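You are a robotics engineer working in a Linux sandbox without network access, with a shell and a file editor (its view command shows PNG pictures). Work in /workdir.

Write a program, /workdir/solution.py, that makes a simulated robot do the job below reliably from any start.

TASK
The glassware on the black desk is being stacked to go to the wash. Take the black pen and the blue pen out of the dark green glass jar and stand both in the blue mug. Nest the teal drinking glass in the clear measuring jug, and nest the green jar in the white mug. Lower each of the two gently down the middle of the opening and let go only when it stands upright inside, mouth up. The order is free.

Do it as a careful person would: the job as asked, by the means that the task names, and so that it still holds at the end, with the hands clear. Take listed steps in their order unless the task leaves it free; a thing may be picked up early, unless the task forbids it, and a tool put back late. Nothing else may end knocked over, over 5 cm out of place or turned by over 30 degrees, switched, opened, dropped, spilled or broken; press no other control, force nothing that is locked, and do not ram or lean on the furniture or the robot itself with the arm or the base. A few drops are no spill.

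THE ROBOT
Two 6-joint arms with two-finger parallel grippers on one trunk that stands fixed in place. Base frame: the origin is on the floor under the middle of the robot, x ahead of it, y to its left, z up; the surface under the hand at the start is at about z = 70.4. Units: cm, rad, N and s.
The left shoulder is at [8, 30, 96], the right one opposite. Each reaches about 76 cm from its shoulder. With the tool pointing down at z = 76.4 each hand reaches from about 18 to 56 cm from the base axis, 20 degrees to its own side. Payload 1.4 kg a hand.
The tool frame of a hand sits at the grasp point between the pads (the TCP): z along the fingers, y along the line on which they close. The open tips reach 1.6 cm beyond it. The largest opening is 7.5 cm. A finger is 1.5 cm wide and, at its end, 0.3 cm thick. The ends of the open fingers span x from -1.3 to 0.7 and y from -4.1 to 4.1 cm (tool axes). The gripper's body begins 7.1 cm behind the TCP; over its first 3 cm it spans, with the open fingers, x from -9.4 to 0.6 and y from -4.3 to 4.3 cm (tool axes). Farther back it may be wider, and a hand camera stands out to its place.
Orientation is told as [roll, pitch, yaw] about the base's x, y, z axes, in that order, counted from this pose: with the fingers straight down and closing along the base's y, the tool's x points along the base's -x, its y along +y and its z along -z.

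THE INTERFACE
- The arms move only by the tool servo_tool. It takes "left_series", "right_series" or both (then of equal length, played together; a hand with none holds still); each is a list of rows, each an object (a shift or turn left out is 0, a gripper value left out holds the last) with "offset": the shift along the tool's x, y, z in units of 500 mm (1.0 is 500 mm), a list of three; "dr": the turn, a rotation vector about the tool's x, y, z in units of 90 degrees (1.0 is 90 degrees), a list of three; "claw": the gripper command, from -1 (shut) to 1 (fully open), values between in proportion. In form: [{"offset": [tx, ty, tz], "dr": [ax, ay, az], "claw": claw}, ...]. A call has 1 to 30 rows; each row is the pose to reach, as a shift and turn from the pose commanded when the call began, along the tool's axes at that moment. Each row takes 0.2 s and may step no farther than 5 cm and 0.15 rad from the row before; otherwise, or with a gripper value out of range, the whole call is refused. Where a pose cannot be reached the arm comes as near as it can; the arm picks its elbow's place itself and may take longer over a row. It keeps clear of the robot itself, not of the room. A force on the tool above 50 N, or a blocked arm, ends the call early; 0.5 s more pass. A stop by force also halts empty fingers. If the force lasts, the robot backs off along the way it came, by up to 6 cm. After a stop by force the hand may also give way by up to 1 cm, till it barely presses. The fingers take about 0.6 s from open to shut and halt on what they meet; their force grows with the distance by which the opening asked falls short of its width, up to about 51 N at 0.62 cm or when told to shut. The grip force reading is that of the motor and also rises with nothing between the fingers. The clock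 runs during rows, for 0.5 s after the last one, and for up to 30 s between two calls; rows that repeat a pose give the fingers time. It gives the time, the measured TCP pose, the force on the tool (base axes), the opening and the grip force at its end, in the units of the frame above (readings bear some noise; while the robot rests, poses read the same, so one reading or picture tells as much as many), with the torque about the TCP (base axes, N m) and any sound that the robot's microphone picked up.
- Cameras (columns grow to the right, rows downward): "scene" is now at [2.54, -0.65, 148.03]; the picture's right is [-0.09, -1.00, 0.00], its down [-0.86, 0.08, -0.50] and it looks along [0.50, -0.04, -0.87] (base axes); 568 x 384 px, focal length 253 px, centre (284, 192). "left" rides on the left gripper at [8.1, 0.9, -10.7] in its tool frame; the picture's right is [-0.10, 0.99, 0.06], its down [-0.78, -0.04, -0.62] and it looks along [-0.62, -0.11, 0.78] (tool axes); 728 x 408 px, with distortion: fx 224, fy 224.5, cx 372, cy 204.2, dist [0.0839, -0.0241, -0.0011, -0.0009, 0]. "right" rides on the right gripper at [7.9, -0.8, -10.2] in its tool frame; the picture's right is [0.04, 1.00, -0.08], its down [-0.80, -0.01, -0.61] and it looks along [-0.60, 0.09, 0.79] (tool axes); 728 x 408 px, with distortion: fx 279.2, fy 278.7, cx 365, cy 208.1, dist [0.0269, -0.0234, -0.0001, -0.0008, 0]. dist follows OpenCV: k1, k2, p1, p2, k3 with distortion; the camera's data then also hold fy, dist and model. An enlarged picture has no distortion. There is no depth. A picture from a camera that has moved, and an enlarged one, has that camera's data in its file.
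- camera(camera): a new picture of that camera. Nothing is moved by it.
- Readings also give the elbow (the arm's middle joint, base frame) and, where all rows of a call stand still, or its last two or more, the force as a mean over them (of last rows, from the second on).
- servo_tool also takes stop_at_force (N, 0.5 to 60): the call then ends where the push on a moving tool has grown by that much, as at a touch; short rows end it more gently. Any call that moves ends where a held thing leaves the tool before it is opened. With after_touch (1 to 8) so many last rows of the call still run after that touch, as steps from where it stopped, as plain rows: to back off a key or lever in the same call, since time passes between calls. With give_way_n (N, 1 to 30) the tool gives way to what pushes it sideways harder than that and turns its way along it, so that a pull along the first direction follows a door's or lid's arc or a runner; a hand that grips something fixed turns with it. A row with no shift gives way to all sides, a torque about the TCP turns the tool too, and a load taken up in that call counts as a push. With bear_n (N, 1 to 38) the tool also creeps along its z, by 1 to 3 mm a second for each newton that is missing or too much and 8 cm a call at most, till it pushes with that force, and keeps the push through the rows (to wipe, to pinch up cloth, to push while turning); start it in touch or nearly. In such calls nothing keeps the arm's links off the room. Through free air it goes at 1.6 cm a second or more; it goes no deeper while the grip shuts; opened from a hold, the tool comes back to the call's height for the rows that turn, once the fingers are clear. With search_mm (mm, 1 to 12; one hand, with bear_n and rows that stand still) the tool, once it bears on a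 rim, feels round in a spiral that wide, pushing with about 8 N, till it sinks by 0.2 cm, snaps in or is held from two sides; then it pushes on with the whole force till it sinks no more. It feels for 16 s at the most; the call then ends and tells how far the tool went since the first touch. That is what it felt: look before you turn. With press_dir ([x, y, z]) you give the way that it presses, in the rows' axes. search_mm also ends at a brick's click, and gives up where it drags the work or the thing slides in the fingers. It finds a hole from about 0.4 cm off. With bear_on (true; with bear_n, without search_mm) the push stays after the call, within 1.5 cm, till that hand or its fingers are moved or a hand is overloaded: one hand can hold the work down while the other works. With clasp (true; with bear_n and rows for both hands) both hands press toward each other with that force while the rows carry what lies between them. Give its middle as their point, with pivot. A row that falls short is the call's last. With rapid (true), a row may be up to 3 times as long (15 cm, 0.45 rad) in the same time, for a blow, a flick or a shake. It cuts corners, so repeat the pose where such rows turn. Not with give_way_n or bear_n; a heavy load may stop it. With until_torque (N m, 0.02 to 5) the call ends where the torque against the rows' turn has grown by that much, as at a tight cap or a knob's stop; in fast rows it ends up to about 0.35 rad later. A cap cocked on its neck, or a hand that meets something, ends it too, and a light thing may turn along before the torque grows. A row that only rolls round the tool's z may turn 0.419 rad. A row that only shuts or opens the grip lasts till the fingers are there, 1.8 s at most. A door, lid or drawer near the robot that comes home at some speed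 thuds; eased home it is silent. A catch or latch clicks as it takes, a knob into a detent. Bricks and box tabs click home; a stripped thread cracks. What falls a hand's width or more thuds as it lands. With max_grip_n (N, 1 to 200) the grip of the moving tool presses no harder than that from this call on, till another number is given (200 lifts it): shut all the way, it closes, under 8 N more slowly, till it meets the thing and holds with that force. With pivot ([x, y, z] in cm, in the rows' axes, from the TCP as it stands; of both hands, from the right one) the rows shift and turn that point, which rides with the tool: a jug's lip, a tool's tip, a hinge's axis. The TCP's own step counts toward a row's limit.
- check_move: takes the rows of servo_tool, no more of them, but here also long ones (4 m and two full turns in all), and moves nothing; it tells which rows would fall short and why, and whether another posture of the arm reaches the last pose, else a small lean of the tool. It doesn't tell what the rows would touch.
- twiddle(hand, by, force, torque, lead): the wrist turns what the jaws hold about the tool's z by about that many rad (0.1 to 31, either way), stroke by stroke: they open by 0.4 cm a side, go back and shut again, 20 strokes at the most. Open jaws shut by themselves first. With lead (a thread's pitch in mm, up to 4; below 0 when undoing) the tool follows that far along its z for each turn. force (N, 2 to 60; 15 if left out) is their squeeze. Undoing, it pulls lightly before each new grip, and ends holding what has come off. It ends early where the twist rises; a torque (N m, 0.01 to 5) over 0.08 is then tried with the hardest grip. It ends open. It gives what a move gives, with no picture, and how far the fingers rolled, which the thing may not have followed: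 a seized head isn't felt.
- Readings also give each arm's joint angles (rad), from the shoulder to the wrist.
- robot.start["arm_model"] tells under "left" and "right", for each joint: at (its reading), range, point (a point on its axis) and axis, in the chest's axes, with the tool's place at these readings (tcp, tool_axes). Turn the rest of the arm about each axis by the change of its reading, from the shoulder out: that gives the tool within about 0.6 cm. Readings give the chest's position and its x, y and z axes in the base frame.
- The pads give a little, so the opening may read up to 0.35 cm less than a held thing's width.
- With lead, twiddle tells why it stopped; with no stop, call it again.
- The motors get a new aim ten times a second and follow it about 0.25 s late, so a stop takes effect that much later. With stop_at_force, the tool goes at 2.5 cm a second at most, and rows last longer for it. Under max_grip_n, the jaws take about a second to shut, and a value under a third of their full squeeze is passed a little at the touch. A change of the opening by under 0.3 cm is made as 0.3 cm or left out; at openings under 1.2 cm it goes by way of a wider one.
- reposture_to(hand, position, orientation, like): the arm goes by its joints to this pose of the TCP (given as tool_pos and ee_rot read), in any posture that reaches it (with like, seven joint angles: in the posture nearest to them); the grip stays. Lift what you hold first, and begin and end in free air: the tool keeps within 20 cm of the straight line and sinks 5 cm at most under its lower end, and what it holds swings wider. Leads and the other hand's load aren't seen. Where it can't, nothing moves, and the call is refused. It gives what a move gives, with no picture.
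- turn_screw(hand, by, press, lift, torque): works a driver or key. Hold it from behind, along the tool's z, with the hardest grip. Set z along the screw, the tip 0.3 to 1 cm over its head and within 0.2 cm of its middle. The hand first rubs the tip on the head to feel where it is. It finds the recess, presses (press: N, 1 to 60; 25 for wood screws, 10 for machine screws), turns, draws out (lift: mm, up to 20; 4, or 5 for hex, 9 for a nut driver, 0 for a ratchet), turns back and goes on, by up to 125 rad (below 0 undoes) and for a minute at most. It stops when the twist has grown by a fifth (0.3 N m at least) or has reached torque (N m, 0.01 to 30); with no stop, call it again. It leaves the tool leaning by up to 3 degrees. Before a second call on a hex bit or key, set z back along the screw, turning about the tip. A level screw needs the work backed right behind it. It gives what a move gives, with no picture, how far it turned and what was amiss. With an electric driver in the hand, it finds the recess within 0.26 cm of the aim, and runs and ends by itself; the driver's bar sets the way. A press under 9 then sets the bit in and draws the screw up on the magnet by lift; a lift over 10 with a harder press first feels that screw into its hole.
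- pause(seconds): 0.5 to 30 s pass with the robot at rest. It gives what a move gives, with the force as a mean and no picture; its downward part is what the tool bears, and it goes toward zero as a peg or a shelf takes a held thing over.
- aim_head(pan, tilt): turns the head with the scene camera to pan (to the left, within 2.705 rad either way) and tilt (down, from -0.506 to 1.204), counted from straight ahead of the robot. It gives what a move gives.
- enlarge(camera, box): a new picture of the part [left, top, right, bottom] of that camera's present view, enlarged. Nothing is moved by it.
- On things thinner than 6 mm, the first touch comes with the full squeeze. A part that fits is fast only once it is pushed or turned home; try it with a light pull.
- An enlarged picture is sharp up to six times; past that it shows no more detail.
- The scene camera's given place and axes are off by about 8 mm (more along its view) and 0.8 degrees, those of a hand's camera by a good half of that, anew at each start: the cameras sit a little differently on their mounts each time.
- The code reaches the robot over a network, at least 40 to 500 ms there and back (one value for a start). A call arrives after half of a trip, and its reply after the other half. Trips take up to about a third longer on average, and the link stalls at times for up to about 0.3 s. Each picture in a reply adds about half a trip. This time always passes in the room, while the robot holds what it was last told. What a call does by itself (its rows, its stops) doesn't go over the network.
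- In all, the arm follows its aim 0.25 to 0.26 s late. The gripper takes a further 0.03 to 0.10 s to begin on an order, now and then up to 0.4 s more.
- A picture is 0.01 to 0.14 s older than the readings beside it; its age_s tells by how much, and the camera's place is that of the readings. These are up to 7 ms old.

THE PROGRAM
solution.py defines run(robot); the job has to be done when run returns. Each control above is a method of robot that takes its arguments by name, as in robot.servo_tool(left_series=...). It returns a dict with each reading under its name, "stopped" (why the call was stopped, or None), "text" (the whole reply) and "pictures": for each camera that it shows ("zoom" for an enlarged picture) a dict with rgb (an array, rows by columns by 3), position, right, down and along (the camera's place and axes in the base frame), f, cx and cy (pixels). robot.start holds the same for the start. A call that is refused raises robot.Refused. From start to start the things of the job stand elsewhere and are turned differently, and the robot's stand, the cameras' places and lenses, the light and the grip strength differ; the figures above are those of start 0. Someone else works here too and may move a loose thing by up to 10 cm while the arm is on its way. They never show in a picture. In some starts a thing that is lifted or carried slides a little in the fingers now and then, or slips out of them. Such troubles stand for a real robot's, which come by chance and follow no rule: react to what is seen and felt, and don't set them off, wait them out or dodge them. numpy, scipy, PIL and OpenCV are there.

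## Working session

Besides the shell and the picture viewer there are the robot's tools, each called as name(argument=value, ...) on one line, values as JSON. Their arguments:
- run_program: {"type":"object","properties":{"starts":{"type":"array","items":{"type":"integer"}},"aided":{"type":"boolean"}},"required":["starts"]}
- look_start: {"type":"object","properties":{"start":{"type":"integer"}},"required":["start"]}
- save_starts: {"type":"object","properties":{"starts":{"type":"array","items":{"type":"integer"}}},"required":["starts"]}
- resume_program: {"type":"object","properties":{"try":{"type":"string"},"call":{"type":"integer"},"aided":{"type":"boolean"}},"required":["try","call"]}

Start 0 reads:
clock: 0.0
left_tool_pos: [39.68, 30.02, 88.51]
left_ee_rot: [-0.009, 0.0, 0.0]
left_wrist_force: [-0.3, 0.3, 0.0]
left_wrist_torque: [0.0, 0.02, -0.01]
left_grip_width: 7.5
left_grip_force: 0.0
left_joint angles: [-0.005, 0.466, 0.0, 1.628, 1.047, 1.562, -0.005]
left_elbow: [19.89, 30.1, 119.61]
right_tool_pos: [39.74, -29.98, 88.43]
right_ee_rot: [-0.007, -0.001, 0.011]
right_wrist_force: [0.4, -0.2, 0.2]
right_wrist_torque: [0.0, 0.04, 0.01]
right_grip_width: 7.5
right_grip_force: 0.1
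right_joint angles: [0.005, 0.468, 0.0, 1.63, 1.044, 1.578, -0.005]
right_elbow: [19.88, -29.91, 119.6]
chest position: [-0.0, -0.01, 96.01]
chest axes: [[1.0, 0.0, 0.0], [0.0, 1.0, 0.0], [0.0, 0.0, 1.0]]
head pan, tilt: [-0.089, 1.049]
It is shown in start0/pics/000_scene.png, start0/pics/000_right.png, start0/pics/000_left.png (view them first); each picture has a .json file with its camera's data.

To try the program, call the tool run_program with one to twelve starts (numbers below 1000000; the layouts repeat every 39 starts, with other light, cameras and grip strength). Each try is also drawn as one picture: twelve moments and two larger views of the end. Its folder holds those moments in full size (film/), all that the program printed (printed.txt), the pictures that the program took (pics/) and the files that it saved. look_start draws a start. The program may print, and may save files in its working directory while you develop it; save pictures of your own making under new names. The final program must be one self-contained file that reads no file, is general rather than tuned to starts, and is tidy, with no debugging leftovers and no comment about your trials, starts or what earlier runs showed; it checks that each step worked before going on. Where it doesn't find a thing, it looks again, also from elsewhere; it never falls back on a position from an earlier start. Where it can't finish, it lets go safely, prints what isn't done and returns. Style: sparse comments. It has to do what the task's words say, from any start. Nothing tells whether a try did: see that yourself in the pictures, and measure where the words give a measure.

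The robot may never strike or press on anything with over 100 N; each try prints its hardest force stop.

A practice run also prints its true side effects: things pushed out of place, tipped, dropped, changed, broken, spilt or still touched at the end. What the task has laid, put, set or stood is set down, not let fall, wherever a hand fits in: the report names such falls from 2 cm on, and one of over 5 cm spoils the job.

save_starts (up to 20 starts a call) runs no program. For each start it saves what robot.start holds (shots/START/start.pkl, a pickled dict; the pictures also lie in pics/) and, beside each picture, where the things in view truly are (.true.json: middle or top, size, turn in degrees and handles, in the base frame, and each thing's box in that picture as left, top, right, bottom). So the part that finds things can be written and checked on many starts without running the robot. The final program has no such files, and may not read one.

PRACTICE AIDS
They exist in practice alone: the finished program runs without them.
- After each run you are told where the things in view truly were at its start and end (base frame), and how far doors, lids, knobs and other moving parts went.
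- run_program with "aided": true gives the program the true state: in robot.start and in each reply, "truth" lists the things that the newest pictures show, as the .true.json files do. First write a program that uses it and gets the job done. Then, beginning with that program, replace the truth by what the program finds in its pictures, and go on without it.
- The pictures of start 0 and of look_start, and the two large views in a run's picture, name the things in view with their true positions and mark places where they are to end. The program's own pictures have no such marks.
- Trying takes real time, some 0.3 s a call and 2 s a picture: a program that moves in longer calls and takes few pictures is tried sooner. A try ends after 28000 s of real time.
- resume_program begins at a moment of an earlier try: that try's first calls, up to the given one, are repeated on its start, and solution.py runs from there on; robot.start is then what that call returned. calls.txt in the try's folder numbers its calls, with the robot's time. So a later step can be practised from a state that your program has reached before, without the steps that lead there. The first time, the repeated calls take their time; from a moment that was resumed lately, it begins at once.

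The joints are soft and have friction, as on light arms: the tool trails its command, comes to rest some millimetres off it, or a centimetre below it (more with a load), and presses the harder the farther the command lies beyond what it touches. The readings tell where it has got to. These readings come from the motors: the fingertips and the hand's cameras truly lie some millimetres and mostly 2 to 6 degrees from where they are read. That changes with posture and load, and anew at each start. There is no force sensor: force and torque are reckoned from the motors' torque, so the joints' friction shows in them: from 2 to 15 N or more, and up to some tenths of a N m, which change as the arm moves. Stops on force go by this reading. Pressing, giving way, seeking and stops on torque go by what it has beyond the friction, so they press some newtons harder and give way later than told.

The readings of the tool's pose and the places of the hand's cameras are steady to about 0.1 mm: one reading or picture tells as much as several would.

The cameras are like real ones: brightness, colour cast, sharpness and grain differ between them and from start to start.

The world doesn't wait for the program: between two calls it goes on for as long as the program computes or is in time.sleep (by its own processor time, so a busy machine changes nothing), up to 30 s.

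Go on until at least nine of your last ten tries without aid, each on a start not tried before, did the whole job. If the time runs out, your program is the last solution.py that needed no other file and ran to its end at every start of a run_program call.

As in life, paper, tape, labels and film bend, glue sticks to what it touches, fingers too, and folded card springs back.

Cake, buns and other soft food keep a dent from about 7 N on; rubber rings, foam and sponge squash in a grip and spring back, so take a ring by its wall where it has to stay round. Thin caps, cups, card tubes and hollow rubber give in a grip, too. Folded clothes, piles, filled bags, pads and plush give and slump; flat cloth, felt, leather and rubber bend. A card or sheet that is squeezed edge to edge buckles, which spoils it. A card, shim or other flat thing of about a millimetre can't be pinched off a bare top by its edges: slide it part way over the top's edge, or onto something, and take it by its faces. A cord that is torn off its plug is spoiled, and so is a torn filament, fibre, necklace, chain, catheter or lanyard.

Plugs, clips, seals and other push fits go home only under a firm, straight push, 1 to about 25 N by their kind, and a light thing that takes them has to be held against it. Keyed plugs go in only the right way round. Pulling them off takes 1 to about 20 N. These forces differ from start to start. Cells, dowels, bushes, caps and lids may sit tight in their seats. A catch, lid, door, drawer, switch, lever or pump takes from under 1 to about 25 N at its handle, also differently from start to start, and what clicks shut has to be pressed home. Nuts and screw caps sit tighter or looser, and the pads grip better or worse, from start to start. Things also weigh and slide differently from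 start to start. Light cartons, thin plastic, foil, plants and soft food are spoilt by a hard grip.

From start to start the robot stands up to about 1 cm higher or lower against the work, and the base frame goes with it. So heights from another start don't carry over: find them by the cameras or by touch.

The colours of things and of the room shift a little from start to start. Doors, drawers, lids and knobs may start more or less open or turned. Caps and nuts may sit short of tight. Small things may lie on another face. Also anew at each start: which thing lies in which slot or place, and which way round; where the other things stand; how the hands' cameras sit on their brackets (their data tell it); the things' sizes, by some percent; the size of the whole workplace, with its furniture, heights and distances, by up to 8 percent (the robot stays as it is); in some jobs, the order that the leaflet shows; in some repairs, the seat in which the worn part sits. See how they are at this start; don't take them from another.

```bash
cd /workdir; ls -laR . | head -50; cat start0/pics/*.json; nproc; free -g; python3 -c "import cv2, scipy, numpy; print(cv2.__version__, scipy.__version__, numpy.__version__)"; pip list 2>/dev/null
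```

```text
.:
total 16
drwxr-xr-x  4 agent agent 4096 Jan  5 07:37 .
drwxr-xr-x 22 root  root  4096 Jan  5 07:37 ..
drwxr-xr-x  2 agent agent 4096 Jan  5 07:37 pics
drwxr-xr-x  3 agent agent 4096 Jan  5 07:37 start0

./pics:
total 8
drwxr-xr-x 2 agent agent 4096 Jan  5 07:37 .
drwxr-xr-x 4 agent agent 4096 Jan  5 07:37 ..

./start0:
total 12
drwxr-xr-x 3 agent agent 4096 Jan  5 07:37 .
drwxr-xr-x 4 agent agent 4096 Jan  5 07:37 ..
drwxr-xr-x 2 agent agent 4096 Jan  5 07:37 pics

./start0/pics:
total 1148
drwxr-xr-x 2 agent agent   4096 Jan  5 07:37 .
drwxr-xr-x 3 agent agent   4096 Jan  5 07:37 ..
-rw-r--r-- 1 agent agent    277 Jan  1  1970 000_left.json
-rw-r--r-- 1 agent agent 436533 Jan  1  1970 000_left.png
-rw-r--r-- 1 agent agent    276 Jan  1  1970 000_right.json
-rw-r--r-- 1 agent agent 376491 Jan  1  1970 000_right.png
-rw-r--r-- 1 agent agent    195 Jan  1  1970 000_scene.json
-rw-r--r-- 1 agent agent 336198 Jan  1  1970 000_scene.png
{"position": [31.69, 31.07, 99.27], "right": [0.0986, 0.9923, -0.0753], "down": [0.7792, -0.0299, 0.6261], "along": [0.6189, -0.1204, -0.7761], "f": 224.0, "cx": 372.0, "cy": 204.2, "fy": 224.5, "dist": [0.0839, -0.0241, -0.0011, -0.0009, 0], "model": "radial", "age_s": 0.037}{"position": [31.85, -30.96, 98.64], "right": [-0.0501, 0.9965, 0.0675], "down": [0.7942, -0.0013, 0.6078], "along": [0.6056, 0.084, -0.7912], "f": 279.2, "cx": 365.0, "cy": 208.1, "fy": 278.7, "dist": [0.0269, -0.0234, -0.0001, -0.0008, 0], "model": "radial", "age_s": 0.034}{"position": [2.54, -0.65, 148.03], "right": [-0.0897, -0.996, 0.0], "down": [-0.8638, 0.0778, -0.4977], "along": [0.4957, -0.0446, -0.8673], "f": 252.8, "cx": 284.0, "cy": 192.0, "age_s": 0.046}2
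               total        used        free      shared  buff/cache   available
Mem:               3           0           3           0           0           3
Swap:              0           0           0
4.12.0 1.16.1 2.3.5
```

View /workdir/start0/pics/000_scene.png

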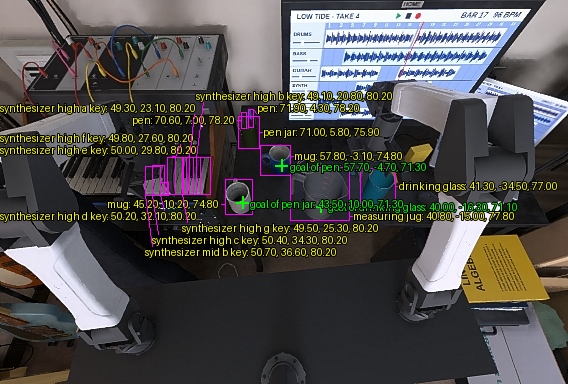

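View /workdir/start0/pics/000_right.png

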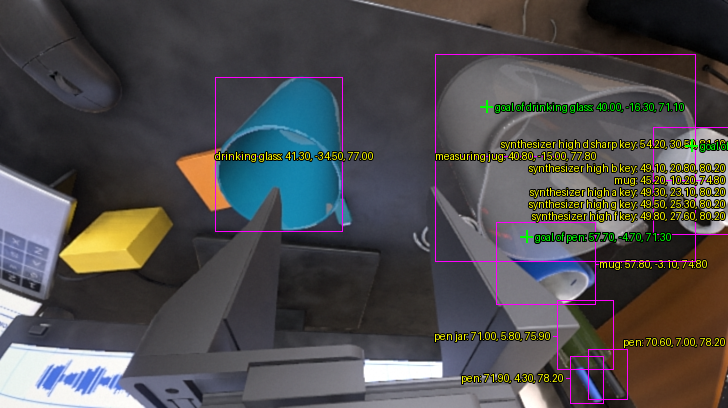

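View /workdir/start0/pics/000_left.png

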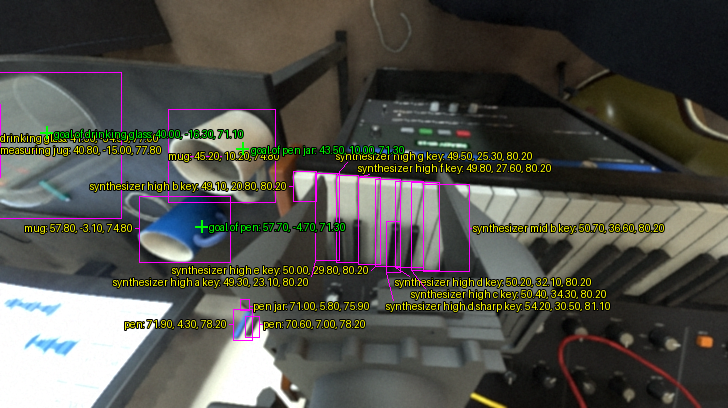

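save_starts(starts=[0,1,2,3,4,5,6,7,8,9,10,11,12,13,14,15,16,17,18,19])

```text
shots/0: start.pkl, pics/000_scene.true.json, pics/000_right.true.json, pics/000_left.true.json
shots/1: start.pkl, pics/000_scene.true.json, pics/000_right.true.json, pics/000_left.true.json
shots/2: start.pkl, pics/000_scene.true.json, pics/000_right.true.json, pics/000_left.true.json
shots/3: start.pkl, pics/000_scene.true.json, pics/000_right.true.json, pics/000_left.true.json
shots/4: start.pkl, pics/000_scene.true.json, pics/000_right.true.json, pics/000_left.true.json
shots/5: start.pkl, pics/000_scene.true.json, pics/000_right.true.json, pics/000_left.true.json
shots/6: start.pkl, pics/000_scene.true.json, pics/000_right.true.json, pics/000_left.true.json
shots/7: start.pkl, pics/000_scene.true.json, pics/000_right.true.json, pics/000_left.true.json
shots/8: start.pkl, pics/000_scene.true.json, pics/000_right.true.json, pics/000_left.true.json
shots/9: start.pkl, 
shots/10: start.pkl, pics/000_scene.true.json, pics/000_right.true.json, pics/000_left.true.json
shots/11: start.pkl, pics/000_scene.true.json, pics/000_right.true.json, pics/000_left.true.json
shots/12: start.pkl, pics/000_scene.true.json, pics/000_right.true.json, pics/000_left.true.json
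shots/13: start.pkl, pics/000_scene.true.json, pics/000_right.true.json, pics/000_left.true.json
shots/14: start.pkl, pics/000_scene.true.json, pics/000_right.true.json, pics/000_left.true.json
shots/15: start.pkl, pics/000_scene.true.json, pics/000_right.true.json, pics/000_left.true.json
shots/16: start.pkl, pics/000_scene.true.json, pics/000_right.true.json, pics/000_left.true.json
shots/17: start.pkl, pics/000_scene.true.json, pics/000_right.true.json, pics/000_left.true.json
shots/18: start.pkl, pics/000_scene.true.json, pics/000_right.true.json, pics/000_left.true.json
shots/19: start.pkl, pics/000_scene.true.json, pics/000_right.true.json, pics/000_left.true.json
```

save_starts(starts=[20,21,22,23,24,25,26,27,28,29,30,31,32,33,34,35,36,37,38])

```text
shots/20: start.pkl, pics/000_scene.true.json, pics/000_right.true.json, pics/000_left.true.json
shots/21: start.pkl, pics/000_scene.true.json, pics/000_right.true.json, pics/000_left.true.json
shots/22: start.pkl, pics/000_scene.true.json, pics/000_right.true.json, pics/000_left.true.json
shots/23: start.pkl, pics/000_scene.true.json, pics/000_right.true.json, pics/000_left.true.json
shots/24: start.pkl, pics/000_scene.true.json, pics/000_right.true.json, pics/000_left.true.json
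shots/25: start.pkl, pics/000_scene.true.json, pics/000_right.true.json, pics/000_left.true.json
shots/26: start.pkl, pics/000_scene.true.json, pics/000_right.true.json, pics/000_left.true.json
shots/27: start.pkl, pics/000_scene.true.json, pics/000_right.true.json, pics/000_left.true.json
shots/28: start.pkl, pics/000_scene.true.json, pics/000_right.true.json, pics/000_left.true.json
shots/29: start.pkl, pics/000_scene.true.json, pics/000_right.true.json, pics/000_left.true.json
shots/30: start.pkl, pics/000_scene.true.json, pics/000_right.true.json, pics/000_left.true.json
shots/31: start.pkl, pics/000_scene.true.json, pics/000_right.true.json, pics/000_left.true.json
shots/32: start.pkl, pics/000_scene.true.json, pics/000_right.true.json, pics/000_left.true.json
shots/33: start.pkl, pics/000_scene.true.json, pics/000_right.true.json, pics/000_left.true.json
shots/34: start.pkl, pics/000_scene.true.json, pics/000_right.true.json, pics/000_left.true.json
shots/35: start.pkl, pics/000_scene.true.json, pics/000_right.true.json, pics/000_left.true.json
shots/36: start.pkl, pics/000_scene.true.json, pics/000_right.true.json, pics/000_left.true.json
shots/37: start.pkl, pics/000_scene.true.json, pics/000_right.true.json, pics/000_left.true.json
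shots/38: start.pkl, pics/000_scene.true.json, pics/000_right.true.json, pics/000_left.true.json
```

```bash
cd /workdir; ls shots/0 shots/0/pics shots/9/pics; cat shots/0/pics/000_scene.true.json; echo; python3 -c "
import pickle
d=pickle.load(open('shots/0/start.pkl','rb'))
for k,v in d.items():
    if k=='pictures':
        for c,p in v.items(): print(c,{a:(b if a!='rgb' else b.shape) for a,b in p.items()})
    else: print(k,':',v)
"; python3 -m pip list 2>/dev/null; which gcc g++ cc clang; python3 --version; lscpu | head -40
```

```text
shots/0:
pics
start.pkl

shots/0/pics:
000_left.json
000_left.png
000_left.true.json
000_right.json
000_right.png
000_right.true.json
000_scene.json
000_scene.png
000_scene.true.json

shots/9/pics:
000_left.json
000_left.png
000_right.json
000_right.png
000_scene.json
000_scene.png
{"time_s": 0.0, "things": [{"name": "pen", "centre": [70.6, 7.0, 78.2], "size": [0.9, 0.9, 14.0], "yaw": -122.0, "tilt": 0, "foot_top_z": [71.2, 85.1], "box": [241, 112, 246, 128]}, {"name": "mug", "centre": [57.8, -3.1, 74.8], "size": [10.8, 7.3, 8.8], "yaw": 86.0, "tilt": 0, "foot_top_z": [70.4, 79.2], "handles": [[58.2, 1.9, 75.5]], "box": [260, 145, 290, 175]}, {"name": "pen", "centre": [71.9, 4.3, 78.2], "size": [0.9, 0.9, 14.0], "yaw": 84.0, "tilt": 0, "foot_top_z": [71.2, 85.1], "box": [248, 109, 253, 127]}, {"name": "drinking glass", "centre": [41.3, -34.5, 77.0], "size": [7.6, 7.4, 13.4], "yaw": 40.0, "tilt": 0, "foot_top_z": [70.4, 83.7], "box": [360, 168, 395, 207]}, {"name": "measuring jug", "centre": [40.8, -15.0, 77.8], "size": [17.8, 12.3, 14.9], "yaw": 60.0, "tilt": 0, "foot_top_z": [70.4, 85.2], "handles": [[44.9, -7.8, 78.5]], "box": [290, 167, 349, 220]}, {"name": "pen jar", "centre": [71.0, 5.8, 75.9], "size": [6.3, 6.2, 11.2], "yaw":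 83.0, "tilt": 0, "foot_top_z": [70.4, 81.5], "box": [238, 116, 259, 148]}, {"name": "mug", "centre": [45.2, 10.2, 74.8], "size": [10.8, 7.3, 8.8], "yaw": 10.0, "tilt": 0, "foot_top_z": [70.4, 79.2], "handles": [[50.1, 11.1, 75.5]], "box": [225, 179, 252, 214]}, {"name": "synthesizer high e key", "centre": [50.0, 29.8, 80.2], "handles": [[46.8, 30.1, 80.8]], "moves": "turns", "axis": [-0.1, -1.0, 0.0], "pivot": [58.3, 29.0, 80.2], "now": -0.0, "shut_open": [0.0, 4.0], "box": [167, 157, 183, 194]}, {"name": "synthesizer high f key", "centre": [49.8, 27.6, 80.2], "handles": [[46.5, 27.9, 80.8]], "moves": "turns", "axis": [-0.1, -1.0, 0.0], "pivot": [58.1, 26.7, 80.2], "now": -0.0, "shut_open": [0.0, 4.0], "box": [175, 157, 186, 194]}, {"name": "synthesizer high d key", "centre": [50.2, 32.1, 80.2], "handles": [[47.0, 32.4, 80.8]], "moves": "turns", "axis": [-0.1, -1.0, 0.0], "pivot": [58.5, 31.2, 80.2], "now": -0.0, "shut_open": [0.0, 4.0], "box": [160, 182, 168, 195]}, {"name": "synthesizer high g key", "centre": [49.5, 25.3, 80.2], "handles": [[46.3, 25.6, 80.8]], "moves": "turns", "axis": [-0.1, -1.0, 0.0], "pivot": [57.9, 24.5, 80.2], "now": -0.0, "shut_open": [0.0, 4.0], "box": [182, 157, 193, 194]}, {"name": "synthesizer high c key", "centre": [50.4, 34.3, 80.2], "handles": [[47.2, 34.6, 80.8]], "moves": "turns", "axis": [-0.1, -1.0, 0.0], "pivot": [58.8, 33.5, 80.2], "now": -0.0, "shut_open": [0.0, 4.0], "box": [152, 165, 164, 195]}, {"name": "synthesizer high a key", "centre": [49.3, 23.1, 80.2], "handles": [[46.1, 23.4, 80.8]], "moves": "turns", "axis": [-0.1, -1.0, 0.0], "pivot": [57.6, 22.2, 80.2], "now": -0.0, "shut_open": [0.0, 4.0], "box": [189, 157, 200, 194]}, {"name": "synthesizer mid b key", "centre": [50.7, 36.6, 80.2], "handles": [[47.4, 36.9, 80.8]], "moves":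 "turns", "axis": [-0.1, -1.0, 0.0], "pivot": [59.0, 35.7, 80.2], "now": -0.0, "shut_open": [0.0, 4.0], "box": [145, 166, 160, 195]}, {"name": "synthesizer high b key", "centre": [49.1, 20.8, 80.2], "handles": [[45.9, 21.1, 80.8]], "moves": "turns", "axis": [-0.1, -1.0, 0.0], "pivot": [57.4, 20.0, 80.2], "now": -0.0, "shut_open": [0.0, 4.0], "box": [196, 157, 210, 194]}, {"name": "synthesizer high d sharp key", "centre": [54.2, 30.5, 81.1], "handles": [[51.3, 30.8, 81.8]], "moves": "turns", "axis": [-0.1, -1.0, 0.0], "pivot": [58.4, 30.1, 80.8], "now": -0.0, "shut_open": [0.0, 4.0]}]}
stopped : None
text : clock: 0.0
left_tool_pos: [39.68, 30.02, 88.51]
left_ee_rot: [-0.009, 0.0, 0.0]
left_wrist_force: [-0.3, 0.3, 0.0]
left_wrist_torque: [0.0, 0.02, -0.01]
left_grip_width: 7.5
left_grip_force: 0.0
left_joint angles: [-0.005, 0.466, 0.0, 1.628, 1.047, 1.562, -0.005]
left_elbow: [19.89, 30.1, 119.61]
right_tool_pos: [39.74, -29.98, 88.43]
right_ee_rot: [-0.007, -0.001, 0.011]
right_wrist_force: [0.4, -0.2, 0.2]
right_wrist_torque: [0.0, 0.04, 0.01]
right_grip_width: 7.5
right_grip_force: 0.1
right_joint angles: [0.005, 0.468, 0.0, 1.63, 1.044, 1.578, -0.005]
right_elbow: [19.88, -29.91, 119.6]
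chest position: [-0.0, -0.01, 96.01]
chest axes: [[1.0, 0.0, 0.0], [0.0, 1.0, 0.0], [0.0, 0.0, 1.0]]
head pan, tilt: [-0.089, 1.049]
clock : 0.0
left_tool_pos : [39.68, 30.02, 88.51]
left_ee_rot : [-0.009, 0.0, 0.0]
left_wrist_force : [-0.3, 0.3, 0.0]
left_wrist_torque : [0.0, 0.02, -0.01]
left_grip_width : 7.5
left_grip_force : 0.0
left_joint angles : [-0.005, 0.466, 0.0, 1.628, 1.047, 1.562, -0.005]
left_elbow : [19.89, 30.1, 119.61]
right_tool_pos : [39.74, -29.98, 88.43]
right_ee_rot : [-0.007, -0.001, 0.011]
right_wrist_force : [0.4, -0.2, 0.2]
right_wrist_torque : [0.0, 0.04, 0.01]
right_grip_width : 7.5
right_grip_force : 0.1
right_joint angles : [0.005, 0.468, 0.0, 1.63, 1.044, 1.578, -0.005]
right_elbow : [19.88, -29.91, 119.6]
chest position : [-0.0, -0.01, 96.01]
chest axes : [[1.0, 0.0, 0.0], [0.0, 1.0, 0.0], [0.0, 0.0, 1.0]]
head pan, tilt : [-0.089, 1.049]
scene {'position': array([  2.54,  -0.65, 148.03]), 'right': array([-0.0897, -0.996 ,  0.    ]), 'down': array([-0.8638,  0.0778, -0.4977]), 'along': array([ 0.4957, -0.0446, -0.8673]), 'f': 252.8, 'cx': 284.0, 'cy': 192.0, 'age_s': 0.046, 'rgb': (384, 568, 3)}
right {'position': array([ 31.85, -30.96,  98.64]), 'right': array([-0.0501,  0.9965,  0.0675]), 'down': array([ 0.7942, -0.0013,  0.6078]), 'along': array([ 0.6056,  0.084 , -0.7912]), 'f': 279.2, 'cx': 365.0, 'cy': 208.1, 'fy': 278.7, 'dist': array([ 0.0269, -0.0234, -0.0001, -0.0008,  0.    ]), 'model': 'radial', 'age_s': 0.034, 'rgb': (408, 728, 3)}
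left {'position': array([31.69, 31.07, 99.27]), 'right': array([ 0.0986,  0.9923, -0.0753]), 'down': array([ 0.7792, -0.0299,  0.6261]), 'along': array([ 0.6189, -0.1204, -0.7761]), 'f': 224.0, 'cx': 372.0, 'cy': 204.2, 'fy': 224.5, 'dist': array([ 0.0839, -0.0241, -0.0011, -0.0009,  0.    ]), 'model': 'radial', 'age_s': 0.037, 'rgb': (408, 728, 3)}
arm_model : {'left': {'at': [-0.00489, 0.46618, 0.0, 1.62752, 1.0479, 1.5612, -0.00541], 'range': [[-2.58309, 3.01942], [-1.53589, 2.05949], [0.0, 0.0], [0.03491, 3.05433], [-1.53589, 1.53589], [0.03491, 3.10669], [-2.05949, 2.05949]], 'point': [[6.0, 30.0, -4.09], [8.0, 30.01, 0.0], [8.0, 30.01, 0.0], [19.86, 30.07, 23.58], [44.09, 30.19, 16.55], [48.04, 30.21, 9.15], [44.09, 30.15, 5.62]], 'axis': [[0.0, 0.0, -1.0], [-0.0049, 1.0, 0.0], [0.0, 0.0, 0.0], [-0.0049, 1.0, 0.0], [-0.0049, 1.0, 0.0], [1.0, 0.0049, -0.0001], [0.0, 0.0096, 1.0]], 'slides': [False, False, False, False, False, False, False], 'tcp': [39.69, 30.03, -7.48], 'tool_axes': [[-1.0, 0.0005, 0.0], [0.0005, 1.0, -0.0096], [0.0, -0.0096, -1.0]]}, 'right': {'at': [0.00471, 0.4674, 0.0, 1.62926, 1.04301, 1.57743, -0.00524], 'range': [[-2.58309, 3.01942], [-1.53589, 2.05949], [0.0, 0.0], [0.03491, 3.05433], [-1.53589, 1.53589], [0.03491, 3.10669], [-2.05949, 2.05949]], 'point': [[6.0, -30.0, -4.09], [8.0, -29.99, 0.0], [8.0, -29.99, 0.0], [19.89, -29.93, 23.57], [44.09, -29.82, 16.46], [48.06, -29.8, 9.07], [44.12, -29.84, 5.53]], 'axis': [[0.0, 0.0, 1.0], [-0.0048, 1.0, 0.0], [0.0, 0.0, 0.0], [-0.0048, 1.0, 0.0], [-0.0048, 1.0, 0.0], [-1.0, -0.0048, -0.0019], [0.0019, -0.0066, -1.0]], 'slides': [False, False, False, False, False, False, False], 'tcp': [39.74, -29.97, -7.58], 'tool_axes': [[-1.0, -0.0099, -0.0019], [-0.0099, 0.9999, -0.0067], [0.0019, -0.0066, -1.0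]]}}
Python 3.13.15which: no gcc in (/usr/local/sbin:/usr/local/bin:/usr/sbin:/usr/bin:/sbin:/bin)
which: no g++ in (/usr/local/sbin:/usr/local/bin:/usr/sbin:/usr/bin:/sbin:/bin)
which: no cc in (/usr/local/sbin:/usr/local/bin:/usr/sbin:/usr/bin:/sbin:/bin)
which: no clang in (/usr/local/sbin:/usr/local/bin:/usr/sbin:/usr/bin:/sbin:/bin)
bash: lscpu: command not found
```

```bash
cd /workdir; mkdir -p v; python3 -c "
import cv2,numpy as np
ims=[cv2.imread(f'shots/{s}/pics/000_scene.png') for s in range(12)]
for s,i in enumerate(ims): cv2.putText(i,str(s),(5,25),0,0.8,(0,255,255),2)
cv2.imwrite('v/m.png',np.vstack([np.hstack(ims[r*3:r*3+3]) for r in range(4)]))
"
```

```text
(no output)
```

View /workdir/v/m.png

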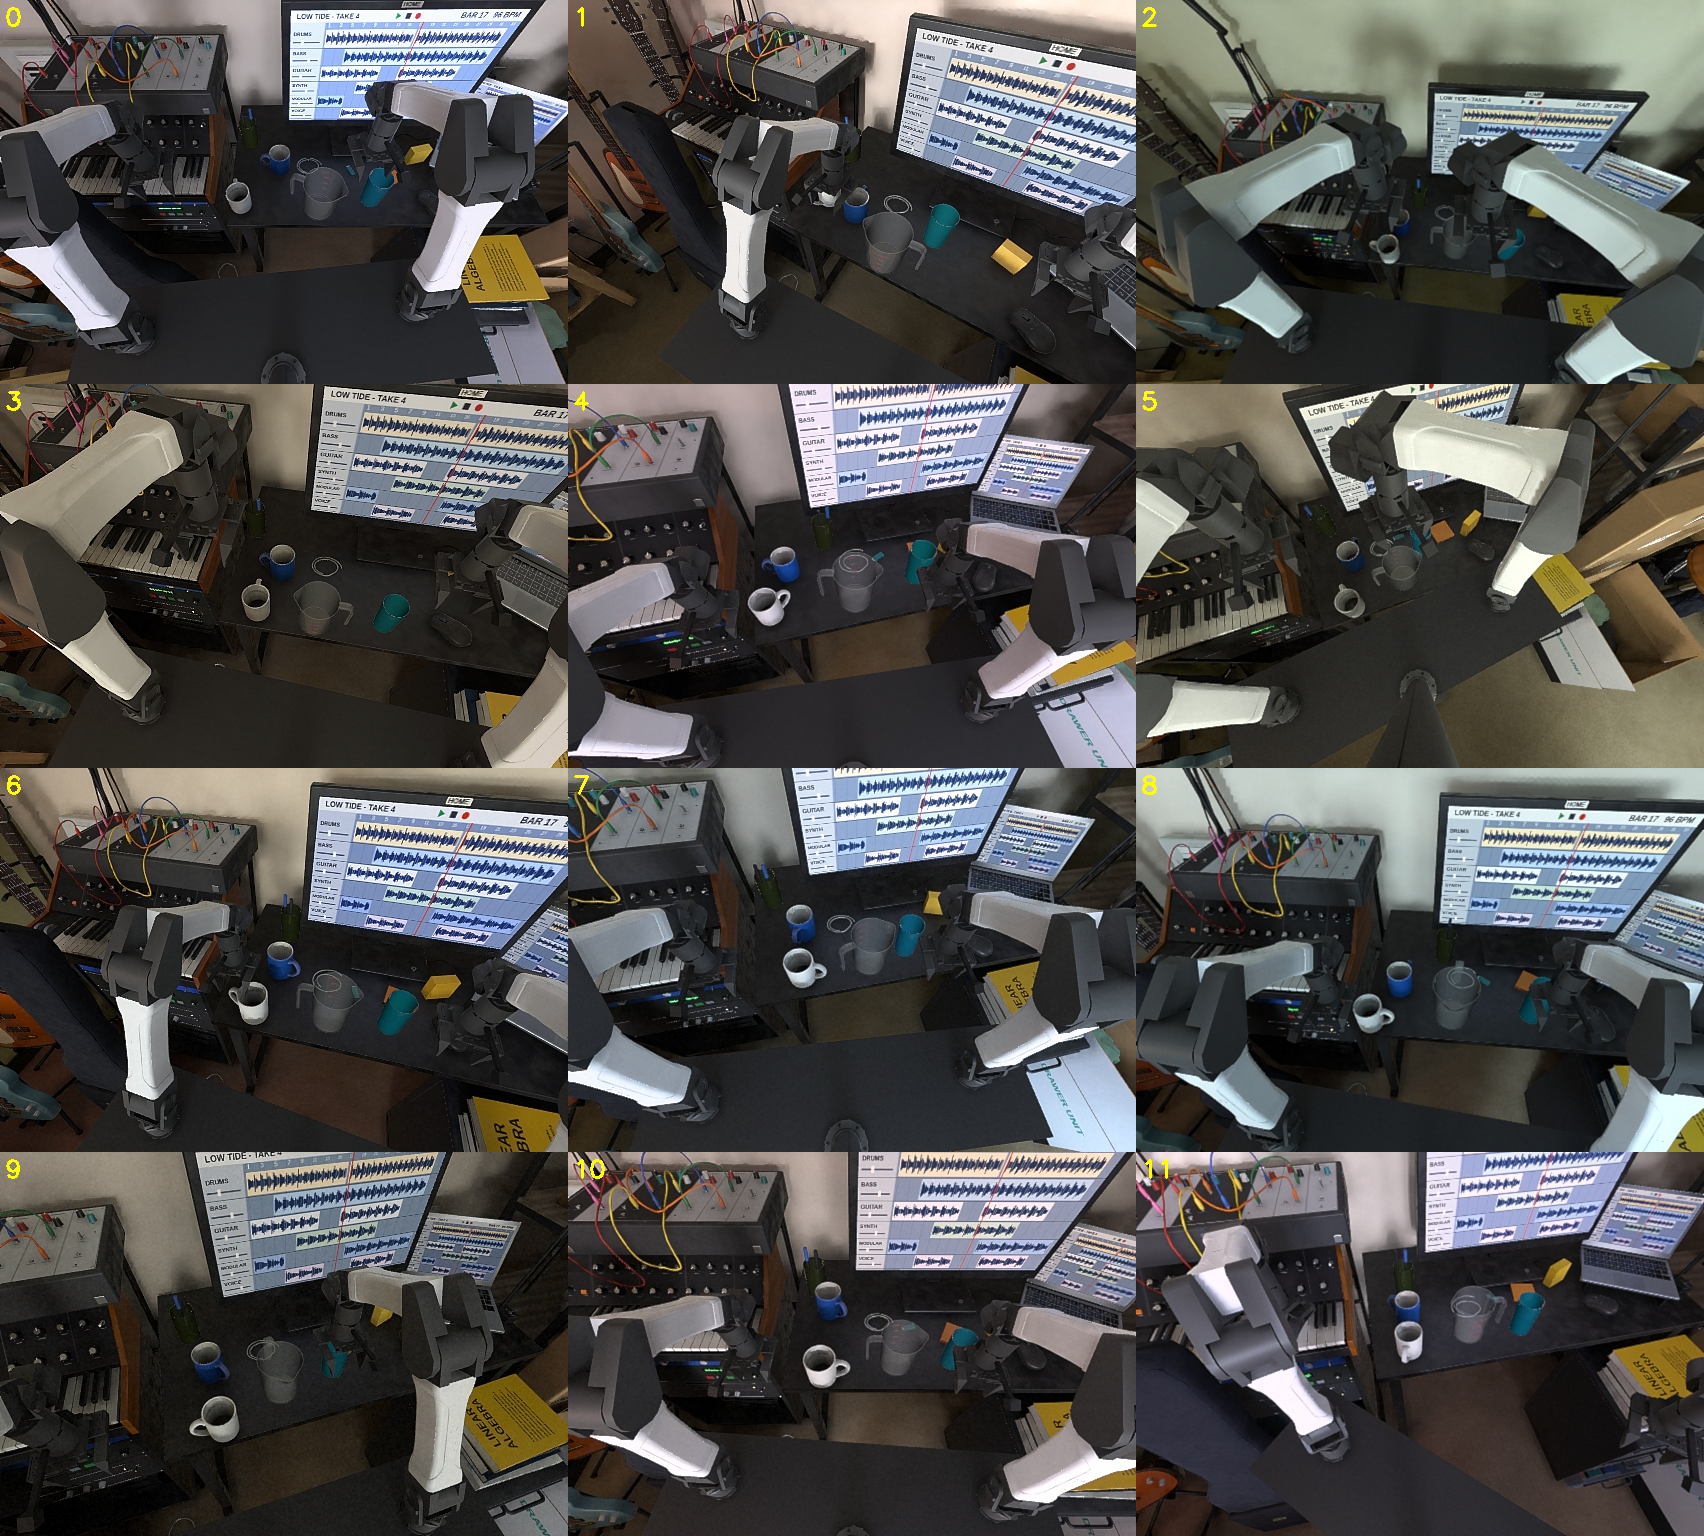

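```bash
cd /workdir; cat > tab.py <<'E'
import json,glob,pickle,numpy as np
for s in range(39):
    th={}
    for c in ['scene','left','right']:
        try: d=json.load(open(f'shots/{s}/pics/000_{c}.true.json'))
        except: continue
        for t in d['things']:
            th[(t['name'],tuple(t['centre']))]=t
    d=pickle.load(open(f'shots/{s}/start.pkl','rb'))
    o=f'{s:2d} '
    z=None
    for k,t in sorted(th.items()):
        n={'drinking glass':'G','measuring jug':'J','mug':'M','pen jar':'P'}.get(k[0])
        if n: o+=f"{n}({t['centre'][0]:.0f},{t['centre'][1]:.0f} d{t['size'][1]} h{t['size'][2]}) "; z=t['foot_top_z'][0]
        if k[0]=='pen' and t['tilt']: o+=f"t{t['tilt']} "
        if 'high b' in k[0]: o+=f"K({t['centre'][0]:.0f},{t['centre'][1]:.0f} a{t['axis'][0]}) "
    print(o,z, np.round(d['left_ee_rot'],1)[2],np.round(d['right_ee_rot'],1)[2])
E
python3 tab.py
```

```text
 0 G(41,-34 d7.4 h13.4) J(41,-15 d12.3 h14.9) M(45,10 d7.3 h8.8) M(58,-3 d7.3 h8.8) P(71,6 d6.2 h11.2) K(49,21 a-0.1)  70.4 0.0 0.0
 1 G(51,-2 d7.6 h13.7) J(38,8 d12.6 h15.2) M(49,36 d8.0 h9.7) M(51,24 d8.0 h9.7) t19 t15 P(74,38 d6.8 h12.3) K(49,52 a-0.07)  76.2 0.0 0.0
 2 G(41,-25 d6.8 h12.3) J(41,-6 d11.3 h13.7) M(35,18 d7.2 h8.7) M(48,14 d7.2 h8.7) P(59,9 d6.1 h11.1) K(44,31 a0.02)  68.1 -0.0 0.0
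 3 G(41,-19 d6.5 h11.7) J(37,-1 d10.8 h13.0) M(39,17 d7.3 h8.9) M(52,15 d7.3 h8.9) P(66,25 d6.2 h11.2) K(43,35 a0.04)  71.1 0.0 -0.0
 4 G(47,-29 d7.8 h14.1) J(42,-6 d13.0 h15.7) M(40,18 d7.8 h9.6) M(55,16 d7.8 h9.6) P(67,1 d6.7 h12.1) K(43,33 a0.09)  79.7 0.0 0.0
 5 G(38,-22 d7.0 h12.7) J(30,-9 d11.7 h14.2) M(29,10 d7.6 h9.3) M(45,3 d7.6 h9.3) P(62,8 d6.5 h11.7) K(37,28 a-0.1)  69.3 0.0 0.0
 6 G(50,-17 d7.5 h13.6) J(46,3 d12.5 h15.1) M(41,26 d8.7 h10.6) M(59,20 d8.7 h10.6) P(79,24 d7.4 h13.5) K(46,45 a0.09)  77.5 0.0 0.0
 7 G(47,-25 d7.5 h13.5) J(42,-11 d12.4 h15.0) M(39,8 d8.3 h10.1) M(55,10 d8.3 h10.1) P(73,21 d7.1 h12.8) K(43,33 a0.1)  77.6 -0.0 0.0
 8 G(50,-28 d8.1 h14.6) J(47,-3 d13.5 h16.3) M(39,20 d8.0 h9.7) M(55,15 d8.0 h9.7) P(70,2 d6.8 h12.3) K(47,34 a0.08)  77.6 -0.0 0.0
 9  None -0.0 0.0
10 G(45,-29 d7.3 h13.3) J(44,-10 d12.2 h14.8) M(37,10 d9.0 h10.9) M(63,12 d9.0 h10.9) P(75,20 d7.6 h13.8) K(45,33 a0.07)  79.4 -0.0 0.0
11 G(69,5 d7.4 h13.4) J(59,18 d12.4 h14.9) M(40,32 d8.0 h9.7) M(52,42 d8.0 h9.7) P(64,49 d6.8 h12.2)  78.4 0.0 0.0
12 G(41,-21 d6.4 h11.5) J(42,-6 d10.6 h12.8) M(43,20 d7.8 h9.5) M(52,10 d7.8 h9.5) P(64,18 d6.6 h12.0) K(47,32 a0.01)  69.8 -0.0 0.0
13 G(41,-30 d6.9 h12.4) J(43,-12 d11.5 h13.9) M(40,5 d8.3 h10.1) M(65,0 d8.3 h10.1) P(63,14 d7.1 h12.8) K(46,27 a0.02)  76.4 -0.0 0.0
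14 G(48,-17 d6.6 h11.9) J(44,-2 d11.0 h13.3) M(40,17 d7.3 h8.9) M(53,18 d7.3 h8.9) P(77,22 d6.2 h11.2) K(46,36 a0.05)  69.6 0.0 0.0
15 G(41,-32 d6.7 h12.1) J(39,-12 d11.2 h13.5) M(36,5 d7.4 h9.0) M(50,12 d7.4 h9.0) P(64,14 d6.3 h11.4) K(41,26 a0.04)  68.5 -0.0 0.0
16 G(65,35 d8.0 h14.4) J(55,26 d13.3 h16.1) M(31,51 d7.8 h9.5) M(46,54 d7.8 h9.5) P(44,69 d6.6 h12.0) K(23,63 a0.76)  78.3 0.0 0.0
17 G(44,-21 d7.2 h13.0) J(41,-6 d12.0 h14.5) M(46,24 d7.3 h8.8) M(49,13 d7.3 h8.8) P(60,24 d6.2 h11.2)  68.6 0.0 0.0
18 G(44,-27 d7.1 h12.8) J(48,-10 d11.8 h14.2) M(42,7 d7.9 h9.7) M(48,21 d7.9 h9.7) P(64,17 d6.7 h12.2) K(49,33 a0.02)  77.4 -0.0 -0.0
19 G(39,-33 d6.6 h12.0) J(43,-16 d11.0 h13.3) M(38,10 d7.3 h8.9) M(55,1 d7.3 h8.9) t18 P(68,8 d6.2 h11.2)  68.5 0.0 0.0
20 G(43,-29 d7.5 h13.4) J(38,-17 d12.4 h15.0) M(37,3 d7.8 h9.5) M(55,6 d7.8 h9.5) P(68,-2 d6.7 h12.1)  71.1 -0.0 0.0
21 G(23,-69 d7.8 h14.0) J(37,-55 d12.9 h15.6) M(43,-38 d7.5 h9.2) M(66,-39 d7.5 h9.2) P(65,-60 d6.4 h11.6)  77.1 -0.0 -0.0
22 G(30,-23 d6.5 h11.7) J(30,-7 d10.8 h13.1) M(30,18 d7.8 h9.5) M(45,10 d7.8 h9.5) t17 t20 P(63,7 d6.6 h12.0) K(38,28 a-0.11)  68.2 0.0 0.0
23 G(42,-28 d6.5 h11.7) J(37,-13 d10.8 h13.0) M(32,10 d6.9 h8.4) M(47,14 d6.9 h8.4) P(60,10 d5.9 h10.6) K(35,28 a0.12)  69.2 -0.0 0.0
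24 G(49,-16 d7.4 h13.3) J(44,-2 d12.2 h14.8) M(41,24 d7.6 h9.3) M(55,17 d7.6 h9.3) P(67,17 d6.5 h11.7) K(44,37 a0.12)  69.4 -0.0 0.0
25 G(50,-21 d7.6 h13.6) J(35,-8 d12.6 h15.2) M(33,16 d8.0 h9.7) M(54,16 d8.0 h9.7) P(70,15 d6.8 h12.2) K(39,32 a0.09)  77.7 -0.0 0.0
26 G(58,9 d6.4 h11.6) J(44,20 d10.7 h12.9) M(23,42 d7.7 h9.3) M(36,56 d7.7 h9.3) P(54,58 d6.5 h11.8) K(18,57 a0.64)  70.9 0.0 0.0
27 G(44,-27 d7.9 h14.2) J(38,-10 d13.1 h15.8) M(36,16 d8.4 h10.2) M(54,6 d8.4 h10.2) P(73,9 d7.1 h12.9) K(42,31 a-0.01)  79.6 -0.0 0.0
28 G(39,-19 d6.9 h12.5) J(31,-8 d11.5 h13.9) M(31,14 d7.5 h9.2) M(46,12 d7.5 h9.2) P(62,16 d6.4 h11.6) K(39,29 a-0.12)  70.5 -0.0 0.0
29 G(42,-35 d7.1 h12.7) J(43,-16 d11.7 h14.2) M(40,2 d8.2 h10.0) M(56,-0 d8.2 h10.0) P(71,2 d7.0 h12.6) K(49,21 a-0.07)  71.8 -0.0 0.0
30 G(64,-4 d8.3 h15.0) J(55,9 d13.8 h16.7) M(34,28 d8.1 h9.9) M(47,38 d8.1 h9.9) t8 P(60,52 d6.9 h12.5)  79.2 0.0 0.0
31 G(38,-28 d7.1 h12.8) J(38,-8 d11.8 h14.3) M(35,15 d7.0 h8.5) M(49,14 d7.0 h8.5) t12 t18 P(64,7 d6.0 h10.8) K(43,28 a-0.04)  70.5 -0.0 0.0
32 G(49,-25 d7.2 h12.9) J(45,-6 d11.9 h14.4) M(46,13 d8.7 h10.5) M(61,12 d8.7 h10.5) P(74,16 d7.4 h13.3) K(55,35 a-0.11)  75.1 -0.0 0.0
33 G(44,-24 d6.9 h12.5) J(41,-9 d11.5 h13.9) M(44,9 d7.3 h8.9) M(56,8 d7.3 h8.9) P(72,11 d6.2 h11.3) K(45,29 a0.03)  70.4 -0.0 -0.0
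34 G(39,-30 d7.9 h14.2) J(42,-15 d13.1 h15.8) M(43,8 d8.2 h10.0) M(58,4 d8.2 h10.0) P(70,9 d7.0 h12.7) K(51,25 a-0.12)  76.4 -0.0 0.0
35 G(51,9 d7.3 h13.2) J(38,24 d12.1 h14.7) M(25,45 d7.0 h8.6) M(39,42 d7.0 h8.6) t13 t15 P(49,59 d6.0 h10.8) K(19,55 a0.62)  70.8 0.0 0.0
36 G(37,-38 d8.1 h14.7) J(40,-15 d13.5 h16.3) M(36,7 d8.4 h10.2) M(53,11 d8.4 h10.2) P(72,2 d7.1 h12.9) K(44,29 a-0.06)  79.4 -0.0 0.0
37 G(37,-31 d7.6 h13.6) J(37,-12 d12.6 h15.2) M(30,13 d7.9 h9.6) M(46,15 d7.9 h9.6) P(74,12 d6.7 h12.1) K(38,31 a0.01)  77.0 -0.0 -0.0
38 G(56,-15 d7.0 h12.7) J(47,-3 d11.7 h14.1) M(46,21 d7.0 h8.5) M(61,17 d7.0 h8.5) P(74,19 d5.9 h10.7) K(50,33 a0.04)  70.0 0.0 0.0
```

```bash
cd /workdir; cat > solution.py <<'E'
import numpy as np, os, sys, time
def run(robot):
    print(os.getcwd(), sys.path, os.path.exists('/workdir/tab.py'), os.cpu_count())
    s = robot.start
    print([k for k in s])
    for t in s['truth']:
        if t['name'] in ('pen jar','mug','measuring jug','drinking glass'):
            print(t)
            c = s['pictures']['scene']
            d = np.array(t['centre'])-c['position']
            u = c['cx']+c['f']*d@c['right']/(d@c['along']); v = c['cy']+c['f']*d@c['down']/(d@c['along'])
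            t0=time.time()
            r = robot.enlarge(camera='scene', box=[u-40,v-36,u+40,v+36])
            z = r['pictures']['zoom']
            print({k:(x if k!='rgb' else x.shape) for k,x in z.items()}, list(r), r.get('clock'), time.time()-t0)
    print(r['text'])
    r = robot.servo_tool(left_series=[{'offset':[0,0,-0.05]}])
    print(r['text'], list(r['pictures']))
    r = robot.check_move(left_series=[{'offset':[-0.6,0,-0.05]}])
    print(r)
    r = robot.aim_head(pan=0.5,tilt=0.6)
    print(list(r['pictures']), {k:(x if k!='rgb' else x.shape) for k,x in r['pictures']['scene'].items()} if r['pictures'] else None)
E
```

```text
(no output)
```

run_program(starts=[10], aided=true)

```text
start 10: the program ran to its end; ended at 3 s after 8 calls; force stops 0; side effects: none; picture: runs/003_start10/film.png
truly, at the start (base frame, cm): pen middle [74.0, 17.9, 89.1], turned 41.0 degrees; mug middle [63.0, 11.5, 84.9], turned -129.0 degrees; pen middle [75.3, 21.8, 89.1], turned 83.0 degrees; drinking glass middle [45.3, -29.1, 86.1], turned 19.0 degrees; measuring jug middle [43.5, -9.5, 86.8], turned 94.0 degrees; pen jar middle [75.0, 19.5, 86.3], turned -1.0 degrees; mug middle [37.1, 10.2, 84.9], turned -90.0 degrees; synthesizer high b key middle [44.6, 33.4, 90.5], turned to -0.0 degrees (shut 0.0, open 4.0); synthesizer high f key middle [44.1, 41.0, 90.5], turned to -0.0 degrees (shut 0.0, open 4.0); studio rack phantom switch middle [41.1, 39.7, 77.2], turned to -0.0 degrees (shut 0.0, open 50.0); synthesizer high e key middle [43.9, 43.5, 90.5], turned to -0.0 degrees (shut 0.0, open 4.0); synthesizer high a sharp key middle [49.1, 35.0, 91.5], turned to -0.0 degrees (shut 0.0, open 4.0); synthesizer high d key middle [43.7, 46.0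, 90.5], turned to -0.0 degrees (shut 0.0, open 4.0); studio rack gain knob middle [41.1, 46.1, 77.8], turned to 0.0 degrees (shut 0.0, open 270.0); synthesizer high c key middle [43.5, 48.6, 90.5], turned to -0.0 degrees (shut 0.0, open 4.0); synthesizer high d sharp key middle [48.4, 45.1, 91.5], turned to -0.0 degrees (shut 0.0, open 4.0)
truly, at the end (base frame, cm): pen middle [74.0, 17.9, 89.1], turned 41.0 degrees; mug middle [63.0, 11.5, 84.9], turned -129.0 degrees; pen middle [75.3, 21.8, 89.1], turned 83.0 degrees; drinking glass middle [45.3, -29.1, 86.1], turned 19.0 degrees; measuring jug middle [43.5, -9.5, 86.8], turned 94.0 degrees; pen jar middle [75.0, 19.5, 86.3], turned -1.0 degrees; mug middle [37.1, 10.2, 84.9], turned -90.0 degrees; synthesizer high b key middle [44.6, 33.4, 90.5], turned to -0.0 degrees (shut 0.0, open 4.0); synthesizer high f key middle [44.1, 41.0, 90.5], turned to -0.0 degrees (shut 0.0, open 4.0); synthesizer high e key middle [43.9, 43.5, 90.5], turned to -0.0 degrees (shut 0.0, open 4.0); synthesizer high a sharp key middle [49.1, 35.0, 91.5], turned to -0.0 degrees (shut 0.0, open 4.0); studio rack phantom switch middle [41.1, 39.7, 77.2], turned to -0.0 degrees (shut 0.0, open 50.0); synthesizer high d key middle [43.7, 46.0, 90.5], turned to -0.0 degrees (shut 0.0, open 4.0); synthesizer high c key middle [43.5, 48.6, 90.5], turned to -0.0 degrees (shut 0.0, open 4.0); studio rack gain knob middle [41.1, 46.1, 77.8], turned to 0.0 degrees (shut 0.0, open 270.0); synthesizer high d sharp key middle [48.4, 45.1, 91.5], turned to -0.0 degrees (shut 0.0, open 4.0)
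truly, parts that move: synthesizer high b key turns from 0 (shut) to 4 (open) degrees: -0 at the start, -0 to -0 on the way, -0 at the end; synthesizer high f key turns from 0 (shut) to 4 (open) degrees: -0 at the start, -0 to -0 on the way, -0 at the end; studio rack phantom switch turns from 0 (shut) to 50 (open) degrees: -0 at the start, -0 to -0 on the way, -0 at the end; synthesizer high e key turns from 0 (shut) to 4 (open) degrees: -0 at the start, -0 to -0 on the way, -0 at the end; synthesizer high a sharp key turns from 0 (shut) to 4 (open) degrees: -0 at the start, -0 to -0 on the way, -0 at the end; synthesizer high d key turns from 0 (shut) to 4 (open) degrees: -0 at the start, -0 to -0 on the way, -0 at the end; studio rack gain knob turns from 0 (shut) to 270 (open) degrees: 0 at the start, 0 to 0 on the way, 0 at the end; synthesizer high c key turns from 0 (shut) to 4 (open) degrees: -0 at the start, -0 to -0 on the way, -0 at the end
: [45.3, -29.1, 86.1], 'size': [7.5, 7.3, 13.3], 'yaw': 19.0, 'tilt': 0, 'foot_top_z': [79.4, 92.7]}, {'name': 'measuring jug', 'centre': [43.5, -9.5, 86.8], 'size': [17.6, 12.2, 14.8], 'yaw': 94.0, 'tilt': 0, 'foot_top_z': [79.4, 94.2], 'handles': [[43.0, -1.3, 87.6]]}, {'name': 'pen jar', 'centre': [75.0, 19.5, 86.3], 'size': [7.8, 7.6, 13.8], 'yaw': -1.0, 'tilt': 0, 'foot_top_z': [79.4, 93.2]}, {'name': 'mug', 'centre': [37.1, 10.2, 84.9], 'size': [13.3, 9.0, 10.9], 'yaw': -90.0, 'tilt': 0, 'foot_top_z': [79.4, 90.3], 'handles': [[37.1, 4.0, 85.8]]}, {'name': 'synthesizer high b key', 'centre': [44.6, 33.4, 90.5], 'handles': [[40.9, 33.1, 91.1]], 'moves': 'turns', 'axis': [0.07, -1.0, 0.0], 'pivot': [53.9, 34.0, 90.5], 'now': -0.0, 'shut_open': [0.0, 4.0]}, {'name': 'synthesizer high f key', 'centre': [44.1, 41.0, 90.5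], 'handles': [[40.4, 40.7, 91.1]], 'moves': 'turns', 'axis': [0.07, -1.0, 0.0], 'pivot': [53.4, 41.6, 90.5], 'now': -0.0, 'shut_open': [0.0, 4.0]}, {'name': 'synthesizer high e key', 'centre': [43.9, 43.5, 90.5], 'handles': [[40.3, 43.3, 91.1]], 'moves': 'turns', 'axis': [0.07, -1.0, 0.0], 'pivot': [53.2, 44.2, 90.5], 'now': -0.0, 'shut_open': [0.0, 4.0]}, {'name': 'synthesizer high a sharp key', 'centre': [49.1, 35.0, 91.5], 'handles': [[45.9, 34.7, 92.3]], 'moves': 'turns', 'axis': [0.07, -1.0, 0.0], 'pivot': [53.9, 35.3, 91.1], 'now': -0.0, 'shut_open': [0.0, 4.0]}, {'name': 'studio rack phantom switch', 'centre': [41.1, 39.7, 77.2], 'handles': [[40.8, 39.6, 77.0]], 'moves': 'turns', 'axis': [-0.07, 1.0, 0.0], 'pivot': [42.5, 39.8, 77.8], 'now': -0.0, 'shut_open': [0.0, 50.0]}, {'name': 'synthesizer high d key', 'centre': [43.7, 46.0, 90.5], 'handles': [[40.1, 45.8, 91.1]], 'moves': 'turns', 'axis': [0.07, -1.0, 0.0], 'pivot': [53.1, 46.7, 90.5], 'now': -0.0, 'shut_open': [0.0, 4.0]}, {'name': 'synthesizer high c key', 'centre': [43.5, 48.6, 90.5], 'handles': [[39.9, 48.3, 91.1]], 'moves': 'turns', 'axis': [0.07, -1.0, 0.0], 'pivot': [52.9, 49.2, 90.5], 'now': -0.0, 'shut_open': [0.0, 4.0]}, {'name': 'studio rack gain knob', 'centre': [41.1, 46.1, 77.8], 'handles': [[40.9, 46.1, 77.8]], 'moves': 'turns', 'axis': [1.0, 0.07, 0.0], 'pivot': [42.1, 46.2, 77.8], 'now': 0.0, 'shut_open': [0.0, 270.0]}, {'name': 'synthesizer high d sharp key', 'centre': [48.4, 45.1, 91.5], 'handles': [[45.2, 44.9, 92.3]], 'moves': 'turns', 'axis': [0.07, -1.0, 0.0], 'pivot': [53.2, 45.4, 91.1], 'now': -0.0, 'shut_open': [0.0, 4.0]}], 'pictures': {}}
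[] None
```

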